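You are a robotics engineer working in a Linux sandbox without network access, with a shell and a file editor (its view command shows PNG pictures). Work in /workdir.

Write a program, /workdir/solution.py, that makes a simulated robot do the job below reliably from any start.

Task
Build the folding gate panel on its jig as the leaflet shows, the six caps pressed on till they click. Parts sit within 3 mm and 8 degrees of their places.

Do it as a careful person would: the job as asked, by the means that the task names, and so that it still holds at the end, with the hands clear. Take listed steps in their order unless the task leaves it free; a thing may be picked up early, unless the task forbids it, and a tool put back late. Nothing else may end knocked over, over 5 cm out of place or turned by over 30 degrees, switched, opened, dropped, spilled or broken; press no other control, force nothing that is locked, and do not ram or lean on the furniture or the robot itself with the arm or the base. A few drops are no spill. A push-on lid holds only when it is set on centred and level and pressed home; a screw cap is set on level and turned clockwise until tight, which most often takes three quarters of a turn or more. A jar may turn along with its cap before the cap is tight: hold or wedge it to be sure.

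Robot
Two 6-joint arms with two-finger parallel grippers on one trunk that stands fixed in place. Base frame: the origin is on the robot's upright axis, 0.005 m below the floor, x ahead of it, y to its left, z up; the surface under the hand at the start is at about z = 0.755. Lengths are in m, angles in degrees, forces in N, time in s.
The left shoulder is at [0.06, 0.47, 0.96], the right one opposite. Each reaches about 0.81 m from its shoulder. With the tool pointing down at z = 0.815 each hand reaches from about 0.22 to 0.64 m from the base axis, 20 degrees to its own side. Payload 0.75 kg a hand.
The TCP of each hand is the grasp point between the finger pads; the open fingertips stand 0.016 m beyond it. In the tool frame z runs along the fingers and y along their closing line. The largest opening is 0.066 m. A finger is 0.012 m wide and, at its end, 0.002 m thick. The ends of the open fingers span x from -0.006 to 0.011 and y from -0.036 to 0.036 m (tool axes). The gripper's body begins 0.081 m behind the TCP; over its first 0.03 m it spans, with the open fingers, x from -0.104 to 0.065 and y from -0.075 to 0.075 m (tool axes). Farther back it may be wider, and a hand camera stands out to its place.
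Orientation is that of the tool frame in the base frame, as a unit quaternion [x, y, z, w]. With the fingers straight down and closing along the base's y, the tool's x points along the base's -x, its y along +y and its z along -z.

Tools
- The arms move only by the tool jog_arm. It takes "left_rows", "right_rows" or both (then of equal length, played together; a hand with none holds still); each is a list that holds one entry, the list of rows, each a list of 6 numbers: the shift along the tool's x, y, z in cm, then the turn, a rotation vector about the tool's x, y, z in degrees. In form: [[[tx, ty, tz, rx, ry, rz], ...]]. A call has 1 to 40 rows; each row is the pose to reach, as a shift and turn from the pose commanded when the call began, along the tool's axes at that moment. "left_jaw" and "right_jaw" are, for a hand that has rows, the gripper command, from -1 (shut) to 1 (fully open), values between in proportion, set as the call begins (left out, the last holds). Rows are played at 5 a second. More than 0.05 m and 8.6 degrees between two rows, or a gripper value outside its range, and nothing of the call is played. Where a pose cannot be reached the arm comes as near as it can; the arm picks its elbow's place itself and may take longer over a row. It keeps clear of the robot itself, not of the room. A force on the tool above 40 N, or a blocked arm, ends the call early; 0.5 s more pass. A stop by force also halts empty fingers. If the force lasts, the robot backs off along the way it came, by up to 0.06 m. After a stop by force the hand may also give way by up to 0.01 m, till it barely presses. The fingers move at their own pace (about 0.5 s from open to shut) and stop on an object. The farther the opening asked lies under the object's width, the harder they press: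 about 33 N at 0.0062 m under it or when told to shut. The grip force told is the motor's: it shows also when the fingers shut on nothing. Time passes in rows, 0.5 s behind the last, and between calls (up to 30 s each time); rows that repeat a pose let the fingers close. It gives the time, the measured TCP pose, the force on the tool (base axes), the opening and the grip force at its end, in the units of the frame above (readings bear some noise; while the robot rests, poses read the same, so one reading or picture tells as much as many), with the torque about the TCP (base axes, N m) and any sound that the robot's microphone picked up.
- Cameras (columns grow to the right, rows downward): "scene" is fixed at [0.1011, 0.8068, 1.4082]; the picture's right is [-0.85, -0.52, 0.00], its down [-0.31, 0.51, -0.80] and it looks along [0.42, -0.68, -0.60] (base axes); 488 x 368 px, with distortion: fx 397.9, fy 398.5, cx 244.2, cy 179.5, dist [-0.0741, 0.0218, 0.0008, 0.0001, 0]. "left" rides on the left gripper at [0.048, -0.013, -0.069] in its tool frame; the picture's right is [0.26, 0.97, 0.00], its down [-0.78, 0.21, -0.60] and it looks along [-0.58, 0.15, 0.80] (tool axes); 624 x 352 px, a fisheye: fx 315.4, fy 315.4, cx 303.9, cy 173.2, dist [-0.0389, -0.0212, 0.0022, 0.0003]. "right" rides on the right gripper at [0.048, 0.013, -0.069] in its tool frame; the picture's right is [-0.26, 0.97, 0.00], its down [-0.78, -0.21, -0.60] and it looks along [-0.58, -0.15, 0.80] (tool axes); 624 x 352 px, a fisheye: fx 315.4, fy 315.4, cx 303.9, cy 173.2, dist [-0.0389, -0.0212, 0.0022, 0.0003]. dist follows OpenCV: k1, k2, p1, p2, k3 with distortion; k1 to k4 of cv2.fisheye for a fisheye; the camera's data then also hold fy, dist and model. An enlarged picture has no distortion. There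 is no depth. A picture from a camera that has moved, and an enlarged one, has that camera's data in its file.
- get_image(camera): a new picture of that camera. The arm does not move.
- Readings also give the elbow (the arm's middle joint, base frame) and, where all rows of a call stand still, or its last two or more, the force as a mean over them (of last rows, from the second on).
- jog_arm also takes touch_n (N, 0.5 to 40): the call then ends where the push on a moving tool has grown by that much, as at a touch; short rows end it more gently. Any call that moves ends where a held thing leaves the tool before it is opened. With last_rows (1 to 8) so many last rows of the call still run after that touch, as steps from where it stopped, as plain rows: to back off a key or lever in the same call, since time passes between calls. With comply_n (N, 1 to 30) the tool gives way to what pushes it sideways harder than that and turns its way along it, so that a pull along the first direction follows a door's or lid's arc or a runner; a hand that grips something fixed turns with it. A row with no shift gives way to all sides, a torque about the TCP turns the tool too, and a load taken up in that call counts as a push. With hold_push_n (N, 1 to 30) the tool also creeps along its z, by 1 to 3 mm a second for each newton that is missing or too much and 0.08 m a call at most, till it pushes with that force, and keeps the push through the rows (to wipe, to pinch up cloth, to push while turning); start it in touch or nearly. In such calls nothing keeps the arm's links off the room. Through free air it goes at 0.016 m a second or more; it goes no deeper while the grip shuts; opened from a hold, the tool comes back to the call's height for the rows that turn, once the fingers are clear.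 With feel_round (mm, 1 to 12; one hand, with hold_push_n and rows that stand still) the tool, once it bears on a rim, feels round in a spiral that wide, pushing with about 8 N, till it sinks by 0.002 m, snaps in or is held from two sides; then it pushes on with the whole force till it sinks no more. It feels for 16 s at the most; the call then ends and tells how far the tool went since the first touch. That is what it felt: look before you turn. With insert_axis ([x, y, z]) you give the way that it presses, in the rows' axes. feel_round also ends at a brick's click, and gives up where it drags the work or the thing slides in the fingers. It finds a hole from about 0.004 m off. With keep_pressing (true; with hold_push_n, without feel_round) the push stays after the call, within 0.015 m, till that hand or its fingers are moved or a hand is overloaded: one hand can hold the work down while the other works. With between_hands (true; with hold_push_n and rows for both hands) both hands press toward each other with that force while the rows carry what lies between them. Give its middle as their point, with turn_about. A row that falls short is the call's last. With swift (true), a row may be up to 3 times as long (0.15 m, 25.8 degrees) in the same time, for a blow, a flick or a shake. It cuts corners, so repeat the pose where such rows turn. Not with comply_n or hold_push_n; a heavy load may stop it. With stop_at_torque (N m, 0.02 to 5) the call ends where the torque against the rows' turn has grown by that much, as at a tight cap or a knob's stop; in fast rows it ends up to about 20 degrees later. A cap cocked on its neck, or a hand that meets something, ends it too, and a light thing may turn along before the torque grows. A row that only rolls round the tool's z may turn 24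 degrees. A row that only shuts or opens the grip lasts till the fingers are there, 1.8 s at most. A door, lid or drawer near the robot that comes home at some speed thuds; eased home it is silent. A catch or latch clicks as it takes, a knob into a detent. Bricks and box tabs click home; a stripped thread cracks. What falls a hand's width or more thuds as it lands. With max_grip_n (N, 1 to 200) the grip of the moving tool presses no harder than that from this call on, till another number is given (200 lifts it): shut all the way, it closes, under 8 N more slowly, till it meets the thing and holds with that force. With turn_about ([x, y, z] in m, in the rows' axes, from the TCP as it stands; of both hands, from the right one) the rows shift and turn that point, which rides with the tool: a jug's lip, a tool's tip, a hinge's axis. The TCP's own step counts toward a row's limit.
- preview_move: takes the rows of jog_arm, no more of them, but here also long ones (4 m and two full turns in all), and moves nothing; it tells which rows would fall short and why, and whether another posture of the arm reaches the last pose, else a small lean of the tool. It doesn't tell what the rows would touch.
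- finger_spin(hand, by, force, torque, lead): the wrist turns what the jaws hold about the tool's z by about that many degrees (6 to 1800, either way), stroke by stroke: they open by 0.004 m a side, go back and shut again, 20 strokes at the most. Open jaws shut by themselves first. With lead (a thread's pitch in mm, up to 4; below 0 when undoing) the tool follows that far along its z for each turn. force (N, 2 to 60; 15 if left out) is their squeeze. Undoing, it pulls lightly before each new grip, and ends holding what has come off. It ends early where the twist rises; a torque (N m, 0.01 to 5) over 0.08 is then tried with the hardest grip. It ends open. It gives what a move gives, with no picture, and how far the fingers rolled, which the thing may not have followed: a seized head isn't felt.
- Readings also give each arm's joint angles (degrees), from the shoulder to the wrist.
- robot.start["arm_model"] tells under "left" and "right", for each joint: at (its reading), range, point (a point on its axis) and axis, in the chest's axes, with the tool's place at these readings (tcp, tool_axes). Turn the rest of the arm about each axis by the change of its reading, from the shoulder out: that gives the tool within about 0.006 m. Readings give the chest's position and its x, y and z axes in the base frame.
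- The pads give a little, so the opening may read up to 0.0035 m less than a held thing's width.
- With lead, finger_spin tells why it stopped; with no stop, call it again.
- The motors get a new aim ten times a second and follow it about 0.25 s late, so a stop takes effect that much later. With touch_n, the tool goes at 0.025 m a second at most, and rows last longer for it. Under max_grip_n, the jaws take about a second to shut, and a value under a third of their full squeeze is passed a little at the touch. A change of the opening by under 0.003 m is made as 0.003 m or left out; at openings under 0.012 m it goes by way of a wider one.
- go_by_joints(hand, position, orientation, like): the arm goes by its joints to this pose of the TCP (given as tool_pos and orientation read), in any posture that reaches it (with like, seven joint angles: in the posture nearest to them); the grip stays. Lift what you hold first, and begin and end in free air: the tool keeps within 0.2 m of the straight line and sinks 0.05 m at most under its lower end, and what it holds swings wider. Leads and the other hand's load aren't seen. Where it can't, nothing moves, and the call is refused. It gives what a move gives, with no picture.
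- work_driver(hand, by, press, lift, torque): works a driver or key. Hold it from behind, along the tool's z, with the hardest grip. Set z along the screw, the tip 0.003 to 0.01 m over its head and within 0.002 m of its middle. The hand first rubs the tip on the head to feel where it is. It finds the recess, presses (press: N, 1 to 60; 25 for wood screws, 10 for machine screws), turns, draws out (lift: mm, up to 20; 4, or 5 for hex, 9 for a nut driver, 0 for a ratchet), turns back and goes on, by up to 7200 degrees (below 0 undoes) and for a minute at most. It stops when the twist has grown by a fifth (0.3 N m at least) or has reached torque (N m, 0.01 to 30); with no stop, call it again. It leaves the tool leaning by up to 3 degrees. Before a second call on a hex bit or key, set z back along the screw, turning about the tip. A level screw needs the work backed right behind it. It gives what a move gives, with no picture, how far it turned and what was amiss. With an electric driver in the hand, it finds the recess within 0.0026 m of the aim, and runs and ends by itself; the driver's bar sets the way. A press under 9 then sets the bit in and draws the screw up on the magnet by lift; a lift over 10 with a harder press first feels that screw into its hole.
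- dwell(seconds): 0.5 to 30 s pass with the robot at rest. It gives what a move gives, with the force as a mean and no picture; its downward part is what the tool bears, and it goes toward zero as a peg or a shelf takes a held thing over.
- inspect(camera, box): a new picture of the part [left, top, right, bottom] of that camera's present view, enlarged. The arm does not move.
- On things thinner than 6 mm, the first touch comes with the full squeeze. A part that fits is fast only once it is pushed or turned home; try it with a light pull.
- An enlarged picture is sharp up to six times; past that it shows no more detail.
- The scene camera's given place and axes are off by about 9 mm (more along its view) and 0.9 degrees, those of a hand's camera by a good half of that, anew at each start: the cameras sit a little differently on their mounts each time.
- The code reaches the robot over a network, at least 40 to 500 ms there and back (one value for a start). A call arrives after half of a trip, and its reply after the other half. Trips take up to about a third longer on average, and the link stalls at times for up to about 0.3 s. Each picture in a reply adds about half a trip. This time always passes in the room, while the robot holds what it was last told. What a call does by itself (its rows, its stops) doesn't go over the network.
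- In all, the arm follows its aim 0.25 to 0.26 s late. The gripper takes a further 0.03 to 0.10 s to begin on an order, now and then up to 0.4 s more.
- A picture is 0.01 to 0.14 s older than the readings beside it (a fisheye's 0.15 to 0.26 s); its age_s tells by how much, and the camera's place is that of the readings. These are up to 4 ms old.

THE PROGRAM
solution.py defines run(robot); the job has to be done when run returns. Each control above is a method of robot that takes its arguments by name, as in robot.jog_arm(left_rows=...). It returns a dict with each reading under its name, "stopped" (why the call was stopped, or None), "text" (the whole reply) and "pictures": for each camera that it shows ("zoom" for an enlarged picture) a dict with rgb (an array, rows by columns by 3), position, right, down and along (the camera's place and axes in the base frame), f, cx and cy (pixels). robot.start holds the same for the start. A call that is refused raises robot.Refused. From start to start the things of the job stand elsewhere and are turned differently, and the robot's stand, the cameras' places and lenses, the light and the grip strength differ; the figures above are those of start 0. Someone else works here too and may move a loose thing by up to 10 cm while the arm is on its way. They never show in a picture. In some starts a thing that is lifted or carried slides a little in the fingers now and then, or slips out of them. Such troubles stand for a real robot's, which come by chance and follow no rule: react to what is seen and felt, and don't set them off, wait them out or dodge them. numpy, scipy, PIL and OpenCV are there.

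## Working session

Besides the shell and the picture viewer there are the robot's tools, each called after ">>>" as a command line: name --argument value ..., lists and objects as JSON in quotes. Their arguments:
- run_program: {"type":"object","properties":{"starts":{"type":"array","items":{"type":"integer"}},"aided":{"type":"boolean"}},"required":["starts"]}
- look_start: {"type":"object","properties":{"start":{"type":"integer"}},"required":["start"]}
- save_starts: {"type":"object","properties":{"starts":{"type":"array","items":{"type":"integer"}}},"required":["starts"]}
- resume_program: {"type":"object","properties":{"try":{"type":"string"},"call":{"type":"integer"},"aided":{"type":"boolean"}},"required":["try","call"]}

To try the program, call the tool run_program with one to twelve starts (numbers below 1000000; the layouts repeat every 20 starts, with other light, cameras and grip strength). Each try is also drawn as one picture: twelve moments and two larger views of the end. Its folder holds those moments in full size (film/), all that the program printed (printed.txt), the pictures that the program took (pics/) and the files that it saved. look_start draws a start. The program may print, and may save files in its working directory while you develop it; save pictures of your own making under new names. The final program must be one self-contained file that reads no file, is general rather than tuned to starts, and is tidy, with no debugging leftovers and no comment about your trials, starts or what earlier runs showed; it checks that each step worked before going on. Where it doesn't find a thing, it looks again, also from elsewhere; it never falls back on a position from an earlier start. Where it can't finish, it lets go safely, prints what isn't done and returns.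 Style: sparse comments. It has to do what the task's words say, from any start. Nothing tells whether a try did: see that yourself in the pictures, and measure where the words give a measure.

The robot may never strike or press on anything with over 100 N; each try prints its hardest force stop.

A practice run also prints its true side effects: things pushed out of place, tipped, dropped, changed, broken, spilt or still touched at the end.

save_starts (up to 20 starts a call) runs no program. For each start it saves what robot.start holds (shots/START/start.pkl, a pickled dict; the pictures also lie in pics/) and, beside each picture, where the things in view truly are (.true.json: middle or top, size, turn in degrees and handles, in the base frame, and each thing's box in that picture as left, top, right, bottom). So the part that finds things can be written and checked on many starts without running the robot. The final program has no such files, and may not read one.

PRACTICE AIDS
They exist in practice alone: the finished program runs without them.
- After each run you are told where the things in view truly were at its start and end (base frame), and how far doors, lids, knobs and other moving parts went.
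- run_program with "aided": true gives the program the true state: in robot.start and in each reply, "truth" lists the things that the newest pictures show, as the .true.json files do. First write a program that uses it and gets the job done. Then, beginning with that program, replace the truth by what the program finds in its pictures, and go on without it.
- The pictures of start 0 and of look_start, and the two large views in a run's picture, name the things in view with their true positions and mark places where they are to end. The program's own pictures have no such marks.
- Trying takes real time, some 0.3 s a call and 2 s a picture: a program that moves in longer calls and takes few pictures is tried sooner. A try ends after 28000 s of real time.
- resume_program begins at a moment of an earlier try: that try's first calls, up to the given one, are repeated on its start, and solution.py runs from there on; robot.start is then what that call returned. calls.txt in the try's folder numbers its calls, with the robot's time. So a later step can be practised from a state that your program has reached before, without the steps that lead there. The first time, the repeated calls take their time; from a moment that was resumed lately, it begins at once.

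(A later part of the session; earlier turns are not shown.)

```bash
cd /workdir && cat src/e_plan.py src/f_task.py
```

```text
# ---------------------------------------------------------------- planning

OPEN, WIDTH = 28.0, 16.0
RELAY = 3.0
TILTS = np.array([-50, -40, -30, -20, -10, 0, 10, 20, 27, 35, 40, 45]) * DEG
# The fingers' lowest corner over the foot of a part: as liked, and at most.
DEPTH = {'post': (3.0, 7.0), 'slat': (-4.0, 0.8), 'spacer': (-3.0, 0.8), 'cap': (3.0, 6.0)}
MOST_DROP = {'post': 0.5, 'slat': 3.0, 'spacer': 7.0, 'cap': 0.5}


def is_bar(kind):
    return family(kind) in ('post', 'slat')


def hand_cloud():
    clouds = []
    for side, opening in itertools.product((-1, 1), (WIDTH + 1, OPEN)):
        rings = np.reshape(finger_piece(FINGER, side, opening), (-1, 4, 3))
        clouds += [np.linspace(rings[0], rings[1], 7), np.linspace(rings[1], rings[2], 3), rings[3:],
                   (rings[0] + rings[0, ::-1]) / 2]
    for solid in (Solid(points, UNSEEN) for points in PALM):
        clouds.append(np.linspace(solid.points[solid.edges[:, 0]], solid.points[solid.edges[:, 1]], 7))
    return np.unique(np.concatenate([c.reshape(-1, 3) for c in clouds]).round(1), axis=0)


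HAND = hand_cloud()


def grips(kind):
    """Rows of tilt, offset along the part, and cost."""
    offsets = (0, -12, 12, -24, 24, -36, 36, -48, 48, -60, 60) if is_bar(kind) else (0,)
    return np.array([(tilt, offset, (abs(tilt - 30 * DEG) / (25 * DEG)) ** 1.5 + (offset / 30) ** 2)
                     for tilt in TILTS for offset in offsets])


def grasp(kind, tilt, offset):
    """The tool's pose in the axes of a part."""
    tool = tool_pose(0, offset, 0, 90 * DEG, tilt)
    corners = apply(tool, [[FINGER[0, 1], 0, 16], [FINGER[0, 2], 0, 16]])
    ahead = (3.1 - 4 * np.sin(2 * tilt)) * np.cos(tilt) + 16 * np.sin(tilt)
    return shift(0, -ahead, DEPTH[family(kind)][0] - corners[..., 2].min(-1)) @ tool


def stances(kind):
    """The ways in which a part can be turned and still be the same; a bar may also roll a little."""
    if is_bar(kind):
        yaw, roll = np.repeat([0, np.pi], 3), np.tile([0, -4 * DEG, 4 * DEG], 2)
        return spin('z', yaw) @ spin('y', roll), 20 * abs(roll)
    return spin('z', np.arange(0, 360, 10) * DEG), np.zeros(36)


def rate(bench, arm, tools, relief, most_lift):
    """The cost of working at these tool poses, and how far each must be raised to clear what lies there."""
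    q = arm.joints(tools)
    room = np.minimum(joint_room(q), joint_room(arm.joints(raised(tools, 45.0))) + 3 * DEG)
    cost, lift, near = np.full(room.shape, np.inf), np.zeros(room.shape), room > 0
    if near.any():
        q, points = q[near] / DEG, apply(tools[near], HAND)
        margin = np.clip(0.7 + 0.1 * (10 - HAND[:, 2]), 0.7, 7)
        lift[near] = np.maximum(0, (relief.under(points) + margin - points[..., 2]).max(-1))
        cost[near] = (np.exp(-room[near] / (3 * DEG)) + (np.maximum(0, -q[:, 2] - 25) / 30) ** 2
                      + (np.maximum(0, 30 - q[:, 4]) / 12) ** 2 + 0.1 * lift[near] + 0.3 * intrusion(bench, points))
    cost[lift > most_lift] = np.inf
    return cost, lift


def options(bench, arm, kind, pose, relief, taking, chosen=None):
    """For each grip, the cost and the tool pose of the best way to take a part at a pose or to put it there."""
    tilt, offset, _ = (grips(kind) if chosen is None else chosen[None]).T
    turns, extra = stances(kind)
    tools = pose @ turns @ grasp(kind, tilt, offset)[:, None]
    most = np.ptp(DEPTH[family(kind)]) if taking else MOST_DROP[family(kind)]
    cost, lift = rate(bench, arm, tools, relief, most)
    best = np.arange(len(tools)), (cost + extra).argmin(1)
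    return (cost + extra)[best], raised(tools[best], lift[best])


def rests(bench, part):
    """Poses on the jig where a part can lie level for a while, to be taken anew."""
    others = [b for b in bench.bodies if b is not part]
    exact, wide = Relief(others), Relief(others, 14)
    half = part.solids[0].points[:, 1].max()
    line = np.linspace(-half, half, 57) if is_bar(part.kind) else np.zeros(1)
    poses = []
    for x, y, yaw in itertools.product(np.linspace(-125, 125, 9), np.linspace(-105, 105, 7),
                                       np.arange(0, 180, 22.5 if is_bar(part.kind) else 180) * DEG):
        pose = bench.jig.pose @ level(x, y, 0, yaw)
        points = apply(pose, np.outer(line, [0, 1, 0]))
        heights = exact.under(points)
        top = wide.under(points).max()
        borne = line[heights > top - 0.5]
        flat = top < TABLE_Z + DECK + 1
        if len(borne) and (flat or family(part.kind) == 'slat' and TABLE_Z + 25 < top < TABLE_Z + DECK + 23) and (
                not is_bar(part.kind) or borne.min() < -40 and borne.max() > 40):
            poses.append(raised(pose, top - TABLE_Z))
    return poses


def plan(bench, parts, goal):
    """The next carry toward a goal: (part, arm, grip, where to lay it down on the way or None)."""
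    plans = []
    for part in parts:
        relief = Relief([b for b in bench.bodies if b is not part], 2)
        kinds = grips(part.kind)

        def costs(pose, taking):
            return np.array([options(bench, arm, part.kind, pose, relief, taking)[0] for arm in bench.arms])
        take = costs(part.pose, True) + kinds[:, 2] + part.failures
        plans.append((take + costs(goal, False), take, part))
    total, _, part = min(plans, key=lambda p: p[0].min())
    cost, rest = total.min(), None
    if cost > RELAY:
        _, take, other = min(plans, key=lambda p: p[1].min())
        relief = Relief([b for b in bench.bodies if b is not other], 2)
        put = costs(goal, False) + kinds[:, 2]
        for pose in rests(bench, other):
            first = take + costs(pose, False)
            if first.min() + put.min() + RELAY < cost:
                both = first.min() + (costs(pose, True) + put).min() + RELAY + other.rested * RELAY
                if both < cost:
                    cost, total, part, rest = both, first, other, pose
    if not np.isfinite(cost):
        raise Trouble(f'no arm can bring a {part.kind} to its place')
    arm, grip = np.unravel_index(total.argmin(), total.shape)
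    DEV.say('PLAN', part.kind, bench.arms[arm].hand, 'tilt %.0f off %.0f cost %.1f' % (kinds[grip, 0] / DEG, kinds[grip, 1], cost), '' if rest is None else 'rest %s' % untwist(inv(bench.jig.pose) @ rest)[[0, 1, 2, 5]])  # DEV
    return part, bench.arms[arm], kinds[grip], rest


# ---------------------------------------------------------------- the job

TIPS = np.array([[3.0, 0, 15]])
SEARCH = np.array([[0, 0], [0, 0], [1.3, 0], [-1.3, 0], [0, 1.3], [0, -1.3]])


class Slot:
    """A place in the panel: a nest for a post, or the pins (post, end) that a part goes on."""

    def __init__(self, kind, height, *pins):
        self.kind, self.height, self.pins, self.part = kind, height, pins, None


def leaflet():
    lower, upper = POST_TOP, POST_TOP + LAYER
    return [[Slot('post', 0.0, (post, 0)) for post in (-1, 1, 0)],
            [Slot('spacer', lower, pin) for pin in ((-1, 1), (1, -1))],
            [Slot('riveted slat', lower, (post, -1), (post + 1, 1)) for post in (-1, 0)],
            [Slot('plain slat', upper, (post, 1), (post + 1, -1)) for post in (-1, 0)],
            [Slot('spacer', upper, pin) for pin in ((-1, -1), (1, 1))],
            [Slot('cap', upper + LAYER, pin) for pin in itertools.product((-1, 0, 1), (-1, 1))]]


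def key_points(kind):
    return np.array([[0, -HOLE_Y, 0], [0, HOLE_Y, 0]] if is_bar(kind) else [[0.0, 0, 0]])


class Job(Bench):
    def __init__(self, robot):
        super().__init__(robot)
        self.steps = leaflet()

    def post(self, number):
        return next(slot.part for slot in self.steps[0] if slot.pins[0][0] == number)

    def pin(self, post, end):
        """The foot of the post under a pin."""
        feet = apply(self.post(post).pose, [[0, -PIN_Y, 0], [0, PIN_Y, 0]])
        return max(feet, key=lambda foot: end * foot @ self.jig.pose[:3, 1])

    def seat(self, slot):
        if slot.kind == 'post':
            return self.jig.pose @ shift(PITCH * slot.pins[0][0], 0, DECK)
        pins = np.array([self.pin(*pin) for pin in slot.pins])
        along = pins[-1] - pins[0]
        return level(*pins.mean(0)[:2], TABLE_Z + DECK + slot.height, np.arctan2(-along[0], along[1]))

    def look_at_load(self, arm, slip=1.0):
        """Looks, allowing for the held part to have slid, or swung about the fingertips."""
        part, views = arm.held, arm.views(WIDE, NARROW)
        before = arm.hold
        for slip in (slip, 4 * slip):
            tips = apply(inv(arm.hold), TIPS[0])
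            turns = np.diag([0.02, 0.003, 0.004]) if is_bar(part.kind) else np.diag([0.01, 0.003, 0.0])
            part.doubt = slip * np.block([[np.diag([0.6, 1.0, 0.5]), np.cross(tips, turns).T], [0 * turns, turns]])
            good = self.look(arm, 3 * slip, views)
            DEV.say('  load match %.2f/%.0f w %.0f' % (part.match, part.edges, arm.opening), 'slip', untwist(inv(before) @ arm.hold) / [1, 1, 1, DEG, DEG, DEG])  # DEV
            if good and part.match > 0.65:
                return
        if not good or part.match < 0.45:
            raise Trouble(f'the {part.kind} is not to be made out in the fingers')

    def find(self, arm, part, doubt):
        part.loosen(doubt)
        if not self.look(arm, 2 * doubt) or part.match < 0.5:
            self.lose(part)
            raise Trouble(f'the {part.kind} is not where it should be')

    def lose(self, part):
        self.bodies.remove(part)
        self.leads = [part.place[:2]] + self.leads[:1]

    def take(self, part, arm, grip):
        self.ready(arm)
        relief = Relief([b for b in self.bodies if b is not part], 2)
        tool = options(self, arm, part.kind, part.pose, relief, True, grip)[1][0]
        where = inv(part.pose) @ tool
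        self.leads = [part.place[:2]]
        arm.jaw = 50.0
        self.travel(arm, self.above(arm, tool, 70))
        self.find(arm, part, 4)
        clear = part.solids[0].points[:, 2].max() - apply(where, HAND)[:, 2].min() + 6
        arm.jaw = OPEN
        arm.glide(raised(part.pose @ where, clear), 12, poised=True)
        self.find(arm, part, 2)
        part.failures += 1
        arm.settle(raised(part.pose @ where, clear), TIPS, 2.5, 4)
        arm.glide(raised(part.pose @ where, 2.5), 6, poised=True)
        arm.settle(part.pose @ where, TIPS, 1.0, 0.8, tries=5)
        DEV.say('TAKE miss', arm.misses(part.pose @ where, TIPS)[0], 'push', arm.push)  # DEV
        arm.hold = inv(arm.pose()) @ part.pose
        arm.set_jaw(0.0, rows=2)
        if not 10 < arm.opening < 19:
            raise Trouble(f'the fingers missed the {part.kind}')
        arm.held, part.rides = part, True
        arm.glide(raised(arm.pose(), 40.0), 8)
        self.look_at_load(arm, 2)
        part.failures -= 1

    def above(self, arm, tool, height):
        heights = np.arange(height, 25, -5.0)
        tools = raised(tool, heights)
        return tools[np.minimum(joint_room(arm.joints(tools)), 0).argmax()]

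    def put(self, arm, seat, mouth=0.0, guides=()):
        """Brings the held part to its seat, where the guides begin to lead it `mouth` mm higher up."""
        part = arm.held
        relief = Relief([b for b in self.bodies if b is not part], 2)
        turns, extra = stances(part.kind)
        tools = seat() @ turns @ inv(arm.hold)
        cost, lifts = rate(self, arm, tools, relief, MOST_DROP[family(part.kind)] + 4)
        best = np.argmin(cost + extra + 0.1 * np.nan_to_num(abs(arm.joints(tools) - arm.q).max(1)))
        if not np.isfinite(cost[best]):
            raise Trouble(f'the {part.kind} cannot be set down as it is held')
        aside = np.zeros(2)

        def goal(height):
            return shift(*aside, height) @ seat() @ turns[best] @ inv(arm.hold), apply(arm.hold, key_points(part.kind))

        def lower(*heights):
            for height in heights:
                if arm.push < 2:
                    arm.nudge(arm.best_shift(*goal(height))[0], free=False)
                    DEV.say('  DOWN %.1f' % height, arm.misses(*goal(height)).ravel(), 'push', arm.push)  # DEV
        approach = goal(0.0)[0]
        if guides and not is_bar(part.kind):
            approach = shift(*-22 * approach[:2, 0] / norm(approach[:2, 0]) * (approach[2, 0] > 0.2)) @ approach
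        self.travel(arm, self.above(arm, approach, 60))
        for guide in guides:
            guide.loosen(0.2 if is_bar(part.kind) else 0.6)
        self.look_at_load(arm, 1.5)
        DEV.say('  guides', *[untwist(inv(self.jig.pose) @ g.pose)[:2] for g in guides])  # DEV
        for aside in SEARCH:
            arm.glide(goal(mouth + 7)[0], 12, poised=True)
            self.look_at_load(arm)
            arm.settle(*goal(mouth + 3), 0.7 if guides else 0.9 if mouth else 2.5)
            DEV.say('SETTLED', arm.misses(*goal(mouth + 3)).ravel(), 'play %.2f' % (arm.play[0, 1] / DEG))  # DEV
            if not mouth:
                break
            lower(mouth - 1.5, mouth - 5)
            self.look_at_load(arm)
            DEV.say('SEEN', arm.misses(*goal(mouth)).ravel())  # DEV
            if arm.misses(*goal(mouth))[:, 2].max() < -2.3:
                break
            arm.glide(raised(arm.pose(), 6.0), 6)
        else:
            raise Trouble(f'the {part.kind} does not go on')
        if part.kind == 'cap' and mouth:
            lower(mouth - 7, mouth - 9)
            for force in range(4, 33, 4):
                height = arm.misses(*goal(0.0))[0, 2]
                arm.bear(arm.joints(goal(height)[0]), goal(0.0)[1][0], force)
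                DEV.say('PRESS', force, arm.misses(*goal(0.0)).ravel(), arm.push, arm.reply[arm.hand + '_mean force'], arm.opening, untwist(inv(goal(0.0)[0]) @ arm.pose())[3:] / DEG)  # DEV
                if 'click' in arm.reply['text']:
                    DEV.say([line for line in arm.reply['text'].split('\n') if 'click' in line])  # DEV
                    break
            arm.bear(arm.q, goal(0.0)[1][0], 0)
            self.look_at_load(arm, 2)
            DEV.say('PRESSED', arm.misses(*goal(0.0)).ravel())  # DEV
        else:
            lower(*np.arange(lifts[best] - 0.5, max(mouth - 7, lifts[best]), 6)[::-1])
        self.let_go(arm)
        part.pose = seat()
        part.loosen(1.5, 3 if is_bar(part.kind) else 0)
        for guide in guides:
            guide.loosen(0.4)
        good = self.look(arm, 4)
        off = apply(inv(seat()) @ part.pose, key_points(part.kind)) - key_points(part.kind)
        DEV.say('PUT %.2f/%.0f' % (part.match, part.edges), off.ravel())  # DEV
        if not good or part.match < 0.5:
            self.lose(part)
        if part not in self.bodies or mouth and abs(off).max() > 3:
            raise Trouble(f'the {part.kind} does not lie as it should')
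        part.pose = level(*part.place[:2], seat()[2, 3], yaw_of(part.pose))

    def let_go(self, arm):
        if arm.held:
            arm.held.pose, arm.held.rides = arm.pose() @ arm.hold, False
        arm.held = None
        arm.set_jaw(OPEN, rows=2)
        arm.glide(self.above(arm, arm.pose(), 45), 8)
        arm.set_jaw(50.0)

    def carry(self, slot):
        """Brings one part to a slot, or a stage nearer to it."""
        part, arm, grip, rest = plan(self, [b for b in self.all(slot.kind) if not b.slot], self.seat(slot))
        self.take(part, arm, grip)
        if rest is not None:
            part.rested += 1
            self.put(arm, lambda: rest)
        else:
            guides = [self.post(post) for post, end in slot.pins if end]
            self.put(arm, lambda: self.seat(slot), PIN_TOP - slot.height if guides else NEST_TOP - DECK, guides)
            slot.part, part.slot = part, slot
            DEV.say('DONE', slot.kind, slot.pins)  # DEV

    def empty_hands(self):
        """After a mishap, lays down what is still held and opens the fingers."""
        for arm in self.arms:
            part = arm.held
            if part and arm.opening > 8:
                self.rise(arm)
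                relief = Relief([b for b in self.bodies if b is not part], 2)
                tools = stances(part.kind)[0] @ inv(arm.hold)
                rest = min(rests(self, part), key=lambda pose: rate(self, arm, pose @ tools, relief, 4)[0].min())
                part.failures += 1
                self.put(arm, lambda: rest)
            elif arm.jaw < 50:
                self.let_go(arm)
                if part:
                    self.lose(part)

    def fill(self, slot):
        for _ in range(8):
            try:
                self.empty_hands()
                self.survey()
                DEV.checkpoint(self)  # DEV
                self.carry(slot)
            except Trouble as trouble:
                print(f'Trying again: {trouble}.')
                DEV.say('TROUBLE', trouble)  # DEV
            if slot.part:
                return
        raise Trouble(f'a {slot.kind} could not be fitted')

    def build(self):
        for slot in itertools.chain(*self.steps):
            if not slot.part:
                self.fill(slot)


def run(robot):
    job = Job(robot)
    job.build()
    for arm in job.arms:
        job.park(arm)
```

```bash
cd /workdir && cat dev/build.py dev/devhook.py dev/ed.py dev/show.py dev/crops.py dev/replay.py dev/offline.py; ls runs
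```

```text
import sys,glob,re
src=''.join(open(f).read() for f in sorted(glob.glob('/workdir/src/[a-y]_*.py')))
if len(sys.argv)>1 and sys.argv[1]=='final':
    out='\n'.join(l for l in src.split('\n') if not l.endswith('# DEV'))
    open('/workdir/solution.py','w').write(out)
else:
    src=src.replace('import itertools\n','import itertools, sys; sys.path.insert(0,"/workdir/dev"); import devhook as DEV\n',1)
    open('/workdir/dev/core.py','w').write(src)
    if len(sys.argv)>1 and sys.argv[1]!='core':
        extra=open(sys.argv[1]).read() if sys.argv[1]!='dev' else ''
        open('/workdir/solution.py','w').write(src+'\n'+extra+'\nrun=DEV.wrap(run,globals())\n')
import numpy as np, cv2, pickle, time, traceback, os
np.set_printoptions(precision=2,suppress=True,linewidth=220)
last=[];LOG=[];EV=[];SAVE=False;N=[0];G={};T=[0.0]
def fitted(sets):
    global last; last=sets
def draw(e,scale=1):
    im=np.clip(e.view.image*1.25,0,255); im=cv2.resize(im,None,fx=scale,fy=scale,interpolation=cv2.INTER_CUBIC); im=(255*(np.clip(im,0,255)/255.)**.75).astype(np.uint8)
    for u,f in zip(e.pixels,e.found):
        p=((u+.5)*scale-.5); cv2.circle(im,tuple((p*16).astype(int)),13,(0,255,255) if f else (255,0,0),-1,cv2.LINE_AA,4)
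    return im
def say(*a):
    print('[%d %.0fs]'%(len(LOG)-1,T[0]),*[np.round(x,2) if isinstance(x,(float,np.floating)) else x for x in a],flush=True,file=open('dev.txt','a') if SAVE else None)
def event(name,**k): EV.append((len(LOG)-1,name,k))
def looked(arm,world,*a):
    event('look',hand=arm.hand,q=arm.q.copy(),tool=arm.pose(),mount=arm.mount.copy(),white=arm.white,opening=arm.opening,bodies=[(b.kind,b.pose.copy(),b.rides,b.edges,b.match,b.doubt.copy()) for b in world.bodies])
    if SAVE and last:
        os.makedirs('fit',exist_ok=True); cv2.imwrite('fit/%04d.jpg'%(len(LOG)-1),np.hstack([draw(e) for e in last])[...,::-1],[cv2.IMWRITE_JPEG_QUALITY,88])
    if a: say(*a)
class Proxy:
    def __init__(s,r): s._r=r;s.Refused=r.Refused;s.start=r.start;LOG.append(('start',{},slim(r.start)))
    def __getattr__(s,n):
        def f(**k):
            try: r=getattr(s._r,n)(**k)
            except s.Refused as e:
                say('REFUSED',n,str(e)[:300]); LOG.append((n,k,None)); raise
            LOG.append((n,k,slim(r))); T[0]=r.get('time_s',T[0])
            if r.get('stopped'): say('STOPPED',r['stopped'][:150])
            for key in r:
                if 'sound' in key or 'heard' in key: say('SOUND',key,r[key])
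            return r
        return f
def slim(r):
    r=dict(r); r['pictures']={c:{k:v for k,v in p.items() if k!='rgb'} for c,p in (r.get('pictures') or {}).items()}; return r
def wrap(run,g):
    def go(robot):
        global SAVE,G; SAVE=True; G=g; t=time.time()
        try: run(Proxy(robot))
        except Exception: print(traceback.format_exc()[-700:])
        pickle.dump((LOG,EV),open('log.pkl','wb')); print('real %.0f s cpu %.0f s'%(time.time()-t,time.process_time()))
    return go
def load(run):
    import glob
    d=glob.glob('/workdir/runs/%s*'%run)[0] if not os.path.isdir('/workdir/runs/'+run) else '/workdir/runs/'+run
    L,E=pickle.load(open(d+'/log.pkl','rb')); files=sorted(glob.glob(d+'/pics/*_zoom.png'),key=lambda f:int(os.path.basename(f).split('_')[0])); it=iter(files)
    for n,k,r in L:
        if n=='inspect' and r: r['pictures']['zoom']['file']=next(it,None)
    return L,E
def picture(entry):
    p=dict(entry[2]['pictures']['zoom']); p['rgb']=cv2.imread(p['file'])[...,::-1].copy(); return p
def checkpoint(job):
    if not SAVE: return
    os.makedirs('cp',exist_ok=True)
    class P(pickle.Pickler):
        def persistent_id(s,o):
            if isinstance(o,Proxy): return 'robot'
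            if isinstance(o,type) and G.get(o.__name__) is o and o.__name__ not in('Rotation',): return o.__name__
    P(open('cp/%d.pkl'%(len(LOG)-1+BASE[0]),'wb')).dump(job)
BASE=[0]
def restore(fn,g,robot=None):
    class U(pickle.Unpickler):
        def persistent_load(s,p): return robot if p=='robot' else g[p]
    job=U(open(fn,'rb')).load(); BASE[0]=int(os.path.basename(fn)[:-4])
    for b in job.bodies: b.solids=g['SHAPES'][b.kind]
    return job
def sub(fn,old,new,count=1):
    p='/workdir/src/'+fn; s=open(p).read()
    assert s.count(old)==count,(fn,s.count(old),old[:60]); open(p,'w').write(s.replace(old,new))
def between(fn,start,end,new):
    p='/workdir/src/'+fn; s=open(p).read(); assert s.count(start)==1,(fn,s.count(start),start)
    a=s.index(start); b=s.index(end,a+1) if end else len(s); open(p,'w').write(s[:a]+new+s[b:])
import sys,cv2,glob,numpy as np
run=sys.argv[1];sc=float(sys.argv[2]);ims=[]
for a in sys.argv[3:]:
    n,_,k=a.partition(':');im=cv2.imread('/workdir/runs/%s/fit/%04d.jpg'%(run,int(n)))
    P=[im[:,i:i+624] for i in range(0,im.shape[1],624)]
    for p in([P[int(k)]] if k else P):
        p=cv2.resize(p,None,fx=sc,fy=sc,interpolation=cv2.INTER_AREA);cv2.putText(p,a,(3,16),0,.55,(0,255,255),1,cv2.LINE_AA);ims.append(p)
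c=min(len(ims),max(1,int(1600/ims[0].shape[1])))
if len(ims)==4 and c==3:c=2
while len(ims)%c: ims.append(ims[0]*0)
cv2.imwrite('/tmp/l.png',np.vstack([np.hstack(ims[i:i+c]) for i in range(0,len(ims),c)]))
import sys; sys.path.insert(0,'/workdir/dev')
import cv2, numpy as np
from plot import sheet
ims=[];lab=[];half=int(sys.argv[1]);size=int(sys.argv[2])
for a in sys.argv[3:]:
    if 'start' in a: run=a; continue
    im=cv2.imread('/workdir/runs/%s/fit/%04d.jpg'%(run,int(a)))[:,-624:,::-1]
    ims.append(cv2.resize(im[max(0,280-half):280+half,312-half:312+half],(size,size),interpolation=cv2.INTER_CUBIC)); lab.append(run.split('t')[-1]+':'+a)
sheet(ims,cols=max(1,1400//size),labels=lab)
import sys; sys.path.insert(0,'/workdir/dev')
from core import *
from plot import sheet,plots
class Run:
    def __init__(s,run):
        s.L,s.E=DEV.load(run); s.looks={c:k for c,n,k in s.E if n=='look'}
    def views(s,c):
        k=s.looks[c]; cs=[]
        while s.L[c][0]=='inspect': cs.insert(0,c); c-=1
        return [View(DEV.picture(s.L[i]),k['white']) for i in cs[-2:]]
    def scene(s,c):
        k=s.looks[c]; B=[]
        for kind,pose,rides,e,m,d in k['bodies']:
            b=Body(kind,pose); b.rides=rides; b.edges=e; b.match=m; b.doubt=d; B.append(b)
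        h=Body('hand',k['tool'],hand_solids(k['opening'])); h.rides=True
        return B+[h],k['tool']@k['mount']
def crop(e,px,half=30,size=300,dots=True):
    sc=size/(2*half); M=np.array([[sc,0,size/2-sc*px[0]],[0,sc,size/2-sc*px[1]]])
    im=cv2.warpAffine(e.view.image*1.25,M,(size,size),flags=cv2.INTER_CUBIC); im=(255*(np.clip(im,0,255)/255.)**.75).astype(np.uint8)
    if dots:
        for u,f in zip(e.pixels,e.found):
            p=M@np.r_[u,1]
            if (abs(p)<2000).all(): cv2.circle(im,tuple((p*16).astype(int)),22,(0,255,255) if f else (255,0,0),-1,cv2.LINE_AA,4)
    return im
def edges_at(B,cam,v):
    e=Edges(B,cam,v,1.2,None); e.linearise(B,cam,np.zeros((6,0))); e.choose(np.zeros(e.slopes.shape[1]),1.0); return e
import sys,json,glob,pickle; sys.path.insert(0,'/workdir/dev')
from core import *
def truth(s):
    T={}
    for f in glob.glob(f'/workdir/shots/{s%20}/pics/*.true.json'):
        d=json.load(open(f)); d=d if isinstance(d,list) else d.get('things',d)
        for t in d: T[(t['name'],tuple(np.round(t['centre'],3)))]=t
    return list(T.values())
class Fake:
    Refused=KeyError
    def __init__(s,n): s.start=pickle.load(open(f'/workdir/shots/{n}/start.pkl','rb'))
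    def get_image(s,camera): return s.start
    def inspect(s,camera,box):
        p=s.start['pictures'][camera];f={0:145.5,60:237,128:416}[box[0]]
        K=np.array([[p['f'],0,p['cx']-.5],[0,p['fy'],p['cy']-.5],[0,0,1]]);K2=np.array([[f,0,311.5],[0,f,311.5],[0,0,1]])
        m=cv2.fisheye.initUndistortRectifyMap(K,np.array(p['dist']),np.eye(3),K2,(624,624),cv2.CV_32FC1)
        return {'pictures':{'zoom':dict(rgb=cv2.remap(p['rgb'],*m,cv2.INTER_LINEAR),f=f,cx=312,cy=312)}}
if __name__=='__main__':
    Arm.set_jaw=lambda *a,**k:None; Bench.hover=lambda *a,**k:None; DEV.say=lambda *a:None
    for n in range(20):
        b=Bench(Fake(n));del DEV.EV[:];ok=[b.get_bearings(a) for a in b.arms[::-1]];T=truth(n);o=[]
        if b.jig:
            j=[t for t in T if 'jig' in t['name']][0];J=level(*np.multiply(j['centre'],1000),j['yaw']*DEG)
            M=min([J@spin('z',a)@inv(b.jig.pose) for a in(0,np.pi)],key=lambda T:abs(yaw_of(T)));o.append((J[:2,3]-b.jig.place[:2]).round())
            for t in b.all('tray'):
                P=[x for x in T if x['name'].endswith(t.kind[:4])];F=level(*np.mean([x['centre'] for x in P],0)*1000,P[0]['yaw']*DEG)
                D=inv(F)@M@t.pose;o+=[t.kind,D[:2,3].round(),round(wrap(yaw_of(D),np.pi)/DEG)]
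        print(n,ok,*o,[max(e['all']) for _,k,e in DEV.EV if k=='try' and .4<max(e['all'])[0]<.8].__repr__().replace('np.float64',''))
002_start19
003_start19
004_start19
005_start10
005_start19
006_start19
007_start19
008_start10
008_start19
009_start19
010_start19
011_start19
012_start19
013_start19
014_start19
015_start19
016_start19
017_start19
018_start10
018_start19
018_start7
```

```bash
cd /workdir && grep -v " look \| load match" runs/018_start19/dev.txt | cut -c1-150 | head -150
```

```text
[8 13s] fingers 0.86 95.0 [2.37 1.2  9.25] [203. 191. 172.]
[8 13s] jig [(np.float64(0.89), 279), (np.float64(0.09), 318), (np.float64(0.09), 297), (np.float64(0.88), 278)]
[14 29s] fingers 1.0 93.0 [ 2.45 -3.2   3.16] [130. 125. 114.]
[14 29s] jig [(np.float64(0.91), 247), (np.float64(0.35), 263), (np.float64(0.08), 282), (np.float64(0.09), 286)]
[42 106s] PLAN post left tilt 27 off 0 cost 3.1 rest [-31.25  70.    14.5    1.57]
[51 123s] TAKE miss [-0.21 -0.48  0.02] push 0.62
[59 135s]   guides
[63 140s] SETTLED [-0.87 -1.29 -0.25 -1.1  -1.3  -0.98] play 0.04
[64 141s]   DOWN -0.5 [-0.24  0.39 -0.11 -0.32  0.39  0.45] push -2.09
[69 147s] PUT 0.90/262 [-0.06 -0.54 -1.02  0.22 -0.54  0.58]
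[69 147s] PLAN post right tilt 27 off 0 cost 0.0 
[79 169s] TAKE miss [0.07 0.33 0.41] push -0.35
[88 187s]   guides
[92 193s] SETTLED [-0.6   0.36 -1.08 -0.57 -0.14 -0.08] play 0.32
[93 194s]   DOWN 5.0 [ 0.4   0.01 -0.16  0.42 -0.39  0.58] push 0.14
[94 195s]   DOWN 1.5 [ 0.4  -0.09  0.53  0.38  0.44  0.7 ] push 1.69
[96 195s] SEEN [ 0.88 -0.   -1.96  0.92  0.41 -6.69]
[102 203s] SETTLED [-0.25 -0.27 -1.15 -0.26  0.05 -0.47] play 0.04
[103 204s]   DOWN 5.0 [-0.05  0.49  0.56 -0.05  0.64  0.89] push 0.15
[104 206s]   DOWN 1.5 [-0.19 -0.28 -1.37 -0.18 -0.41 -0.35] push 0.22
[106 206s] SEEN [-0.18 -0.25 -6.51 -0.17 -0.32 -5.4 ]
[107 208s]   DOWN -0.5 [ 0.11 -0.05  0.42  0.1   0.25  1.17] push 0.09
[112 213s] PUT 0.94/230 [ 0.41 -1.12 -1.72  0.03 -1.13  0.21]
[112 213s] DONE post ((-1, 0),)
[112 213s] PLAN post left tilt 27 off 0 cost 0.0 
[126 239s] TAKE miss [-0.14 -0.4  -0.17] push 0.57
[134 253s]   guides
[139 260s] SETTLED [-0.27  0.17 -0.13 -0.25 -0.44 -0.88] play 0.02
[140 262s]   DOWN 5.0 [-0.73  0.9  -0.57 -0.7   0.12 -1.52] push -0.08
[141 263s]   DOWN 1.5 [-0.14  0.69 -0.42 -0.11 -0.2  -0.86] push -0.05
[143 263s] SEEN [-0.67  0.63 -5.26 -0.67  0.45 -5.8 ]
[144 265s]   DOWN -0.5 [-0.66  0.71  1.3  -0.65  0.4   0.85] push -0.7
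[149 271s] PUT 0.92/219 [ 0.79  0.61 -0.44  0.58  0.61 -0.84]
[149 271s] DONE post ((1, 0),)
[149 271s] PLAN post left tilt 27 off 0 cost 0.1 
[158 288s] TAKE miss [ 0.43 -0.93  0.31] push -2.04
[166 303s]   guides
[171 310s] SETTLED [ 0.07  0.68  0.05  0.09  0.2  -1.24] play 0.04
[172 311s]   DOWN 5.0 [-0.48  0.77  0.44 -0.46  0.04 -1.32] push 0.16
[173 313s]   DOWN 1.5 [-0.27 -0.11  1.11 -0.27 -0.3  -0.52] push 0.33
[175 313s] SEEN [-0.38 -0.56 -3.96 -0.4  -0.11 -5.21]
[176 315s]   DOWN -0.5 [-0.38 -0.21  1.06 -0.39  0.04  0.51] push 2.08
[181 321s] PUT 0.92/227 [-0.2  -0.75 -0.23 -0.45 -0.75 -0.07]
[181 321s] DONE post ((0, 0),)
[181 321s] PLAN spacer left tilt 35 off 0 cost 0.5 
[193 343s] TAKE miss [-0.38  0.41  0.06] push -1.49
[201 354s]   guides [-124.6    -0.46]
[207 362s] SETTLED [-0.37 -0.26 -0.21] play 0.56
[208 364s]   DOWN 15.5 [ 0.67 -0.88  1.68] push 0.23
[209 365s]   DOWN 12.0 [ 1.31 -2.5   5.46] push 0.96
[211 365s] SEEN [ 1.19 -2.65  0.83]
[217 373s] SETTLED [ 0.09  0.06 -0.87] play 0.41
[218 375s]   DOWN 15.5 [ 0.23 -0.05 -0.28] push 0.28
[219 376s]   DOWN 12.0 [-0.15  0.21 -0.07] push 0.19
[221 376s] SEEN [-0.75  0.25 -6.3 ]
[222 378s]   DOWN 5.5 [-0.48  0.24 -0.6 ] push 0.63
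[227 384s] PUT 0.55/69 [ 0.15 -0.55  0.  ]
[227 384s] DONE spacer ((-1, 1),)
[227 384s] PLAN spacer left tilt 27 off 0 cost 0.4 
[236 403s] TAKE miss [-0.16 -0.24  0.28] push -0.0
[244 412s]   guides [125.65   0.49]
[253 424s] SETTLED [-0.29 -0.7  -0.31] play 0.25
[254 426s]   DOWN 15.5 [-0.36 -0.6   0.92] push 0.14
[255 427s]   DOWN 12.0 [ 0.37  0.23 -0.15] push 0.21
[257 427s] SEEN [ 0.39  0.13 -4.78]
[258 430s]   DOWN 4.1 [0.7  0.21 0.36] push 0.34
[263 435s] PUT 0.75/60 [-0.45 -0.5   0.  ]
[263 435s] DONE spacer ((1, -1),)
[263 435s] PLAN riveted slat right tilt 27 off 0 cost 0.4 
[273 455s] TAKE miss [-0.13 -0.69  0.29] push 0.43
[281 467s]   guides [-124.37   -0.11] [-0.66 -0.76]
[285 473s] SETTLED [ 0.05 -0.23 -0.78 -0.18 -0.57 -1.07] play 0.26
[286 474s]   DOWN 15.5 [-0.29 -0.53 -0.96 -0.18 -0.37 -1.17] push -0.14
[287 476s]   DOWN 12.0 [-0.3  -0.55 -1.47 -0.29 -0.54 -1.75] push -0.68
[289 476s] SEEN [ 0.09 -0.33 -6.   -0.06 -0.56 -7.11]
[290 478s]   DOWN 5.5 [ 0.04 -0.27  0.13  0.02 -0.29 -1.01] push 0.21
[291 479s]   DOWN -0.5 [ 0.3  -0.08  0.68  0.78  0.65 -0.19] push 0.62
[296 485s] PUT 0.88/258 [ 0.44 -0.29 -0.96 -0.15 -0.29 -0.96]
[296 485s] DONE riveted slat ((-1, -1), (0, 1))
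[296 485s] PLAN riveted slat right tilt 45 off -24 cost 4.6 rest [ 93.75 -35.    28.5    1.18]
[307 502s] TAKE miss [-0.05 -0.02 -0.4 ] push -2.54
[316 523s]   guides
[320 529s] SETTLED [ 0.19  0.03  0.08  0.07  0.07 -0.3 ] play 0.03
[321 530s]   DOWN -0.5 [-0.   -0.34  1.13 -0.12 -0.29  0.75] push 0.04
[326 536s] PUT 0.92/319 [-0.49  0.67 -1.13 -0.05  0.67 -0.38]
[326 536s] PLAN riveted slat left tilt 20 off 0 cost 0.3 
[336 557s] TAKE miss [-0.48  0.09 -0.65] push 0.21
[345 576s]   guides [-0.56 -0.42] [125.32   0.01]
[352 586s] SETTLED [ 0.1   0.76 -0.02 -0.06  0.54 -1.01] play 0.21
[353 588s]   DOWN 15.5 [-0.29  0.09 -0.89 -0.49 -0.2  -1.86] push -0.12
[354 589s]   DOWN 12.0 [-0.34 -0.15 -0.01 -0.19  0.07 -1.02] push -0.4
[356 589s] SEEN [-0.34 -0.37 -4.92 -0.34 -0.37 -5.88]
[357 592s]   DOWN 5.5 [-0.43  0.49 -0.95 -0.19  0.84 -1.36] push -0.26
[358 593s]   DOWN -0.5 [-0.63  0.51  0.28 -0.63  0.52 -0.42] push 0.07
[363 598s] PUT 0.89/257 [-0.19  0.6  -0.6   0.4   0.6   0.15]
[363 598s] DONE riveted slat ((0, -1), (1, 1))
[363 598s] PLAN plain slat right tilt 27 off 24 cost 0.9 
[373 618s] TAKE miss [ 0.82 -0.27 -0.45] push 0.32
[382 635s]   guides [-124.5    0. ] [-0.24 -0.03]
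[389 645s] SETTLED [-0.51 -0.02 -1.3  -0.01 -0.65 -1.5 ] play 0.26
[390 647s]   DOWN 11.5 [-0.21  0.43  0.13  0.16 -0.04  0.44] push -0.4
[391 648s]   DOWN 8.0 [-0.23  0.27  0.27 -0.03  0.02  0.33] push 0.1
[393 648s] SEEN [-0.35  0.06 -5.03 -0.13 -0.21 -4.83]
[394 650s]   DOWN 5.5 [ 0.31  0.77 -0.51  0.43  0.62  0.15] push -0.11
[395 652s]   DOWN -0.5 [ 0.26  0.81 -0.16  0.19  0.89 -0.04] push 0.04
[400 657s] PUT 0.96/228 [-0.15  0.61 -0.81 -0.27  0.61 -0.77]
[400 657s] DONE plain slat ((-1, 1), (0, -1))
[400 657s] PLAN plain slat right tilt 35 off -24 cost 1.0 
[411 673s] TAKE miss [-0.05  1.14 -0.52] push -2.5
[419 683s]   guides [-0.3 -0. ] [124.92  -0.21]
[425 691s] SETTLED [-0.05 -0.27 -1.42 -0.18 -0.11 -1.22] play 0.23
[426 692s]   DOWN 11.5 [-0.1  -0.25  0.32 -0.04 -0.33  0.53] push 0.13
[427 693s]   DOWN 8.0 [0.25 0.6  1.94 0.36 0.46 1.12] push 0.2
[429 693s] SEEN [-0.01  0.93 -2.87  0.21  0.65 -3.53]
[430 696s]   DOWN 5.5 [0.13 0.17 1.2  0.16 0.12 1.04] push 0.31
[431 697s]   DOWN -0.5 [-0.08  0.28 -0.64  0.06  0.12  0.58] push 0.08
[436 703s] PUT 0.91/221 [-0.42 -0.07 -0.77 -1.06 -0.07 -1.11]
[436 703s] DONE plain slat ((0, 1), (1, -1))
[436 703s] PLAN spacer left tilt 27 off 0 cost 4.2 rest [ 62.5 105.   14.5  -0. ]
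[447 724s] TAKE miss [0.2  0.11 0.25] push 0.01
[454 731s]   guides
[467 750s] SETTLED [ 0.52 -1.93  1.74] play 0.00
[472 755s] PUT 0.89/83 [-2.28  0.23  0.  ]
[472 755s] PLAN spacer right tilt 27 off 0 cost 0.8 
[483 778s] TAKE miss [ 0.31 -0.32  0.34] push 0.46
[491 787s]   guides [-124.83   -0.09]
[495 793s] SETTLED [ 0.21 -0.08  1.26] play 0.00
[496 794s]   DOWN 11.5 [-0.53 -0.12 -0.79] push 0.09
[497 796s]   DOWN 8.0 [-0.17 -0.65  0.3 ] push 0.38
[499 796s] SEEN [ 0.06 -0.85 -4.72]
[500 798s]   DOWN 0.5 [0.79 0.14 1.  ] push 1.5
[505 803s] PUT 0.75/71 [0.02 0.51 0.  ]
[505 803s] DONE spacer ((-1, -1),)
[505 803s] PLAN spacer left tilt 27 off 0 cost 0.4 
[516 827s] TAKE miss [0.7  0.12 0.04] push -0.48
[524 835s]   guides [125.08  -0.13]
[533 848s] SETTLED [-0.46  0.48 -0.83] play 0.58
[534 850s]   DOWN 11.5 [ 1.   -0.21  0.86] push -0.06
[535 851s]   DOWN 8.0 [ 0.01  0.18 -0.36] push -0.14
[537 851s] SEEN [-0.01  0.32 -5.99]
[538 853s]   DOWN 4.8 [ 0.02  0.4  -0.19] push -0.42
[543 859s] PUT 0.81/70 [-0.46  0.4   0.  ]
[543 859s] DONE spacer ((1, 1),)
[543 859s] PLAN cap right tilt 27 off 0 cost 0.0 
[556 885s] TAKE miss [ 0.34 -0.64  0.16] push -2.88
[564 896s]   guides [-125.      0.12]
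[573 909s] SETTLED [ 0.33 -0.46 -0.57] play 0.13
[574 910s]   DOWN 7.5 [1.08 0.5  1.26] push -0.03
[575 912s]   DOWN 4.0 [1.43 0.97 2.54] push 1.24
[577 912s] SEEN [ 0.56  0.64 -2.52]
```

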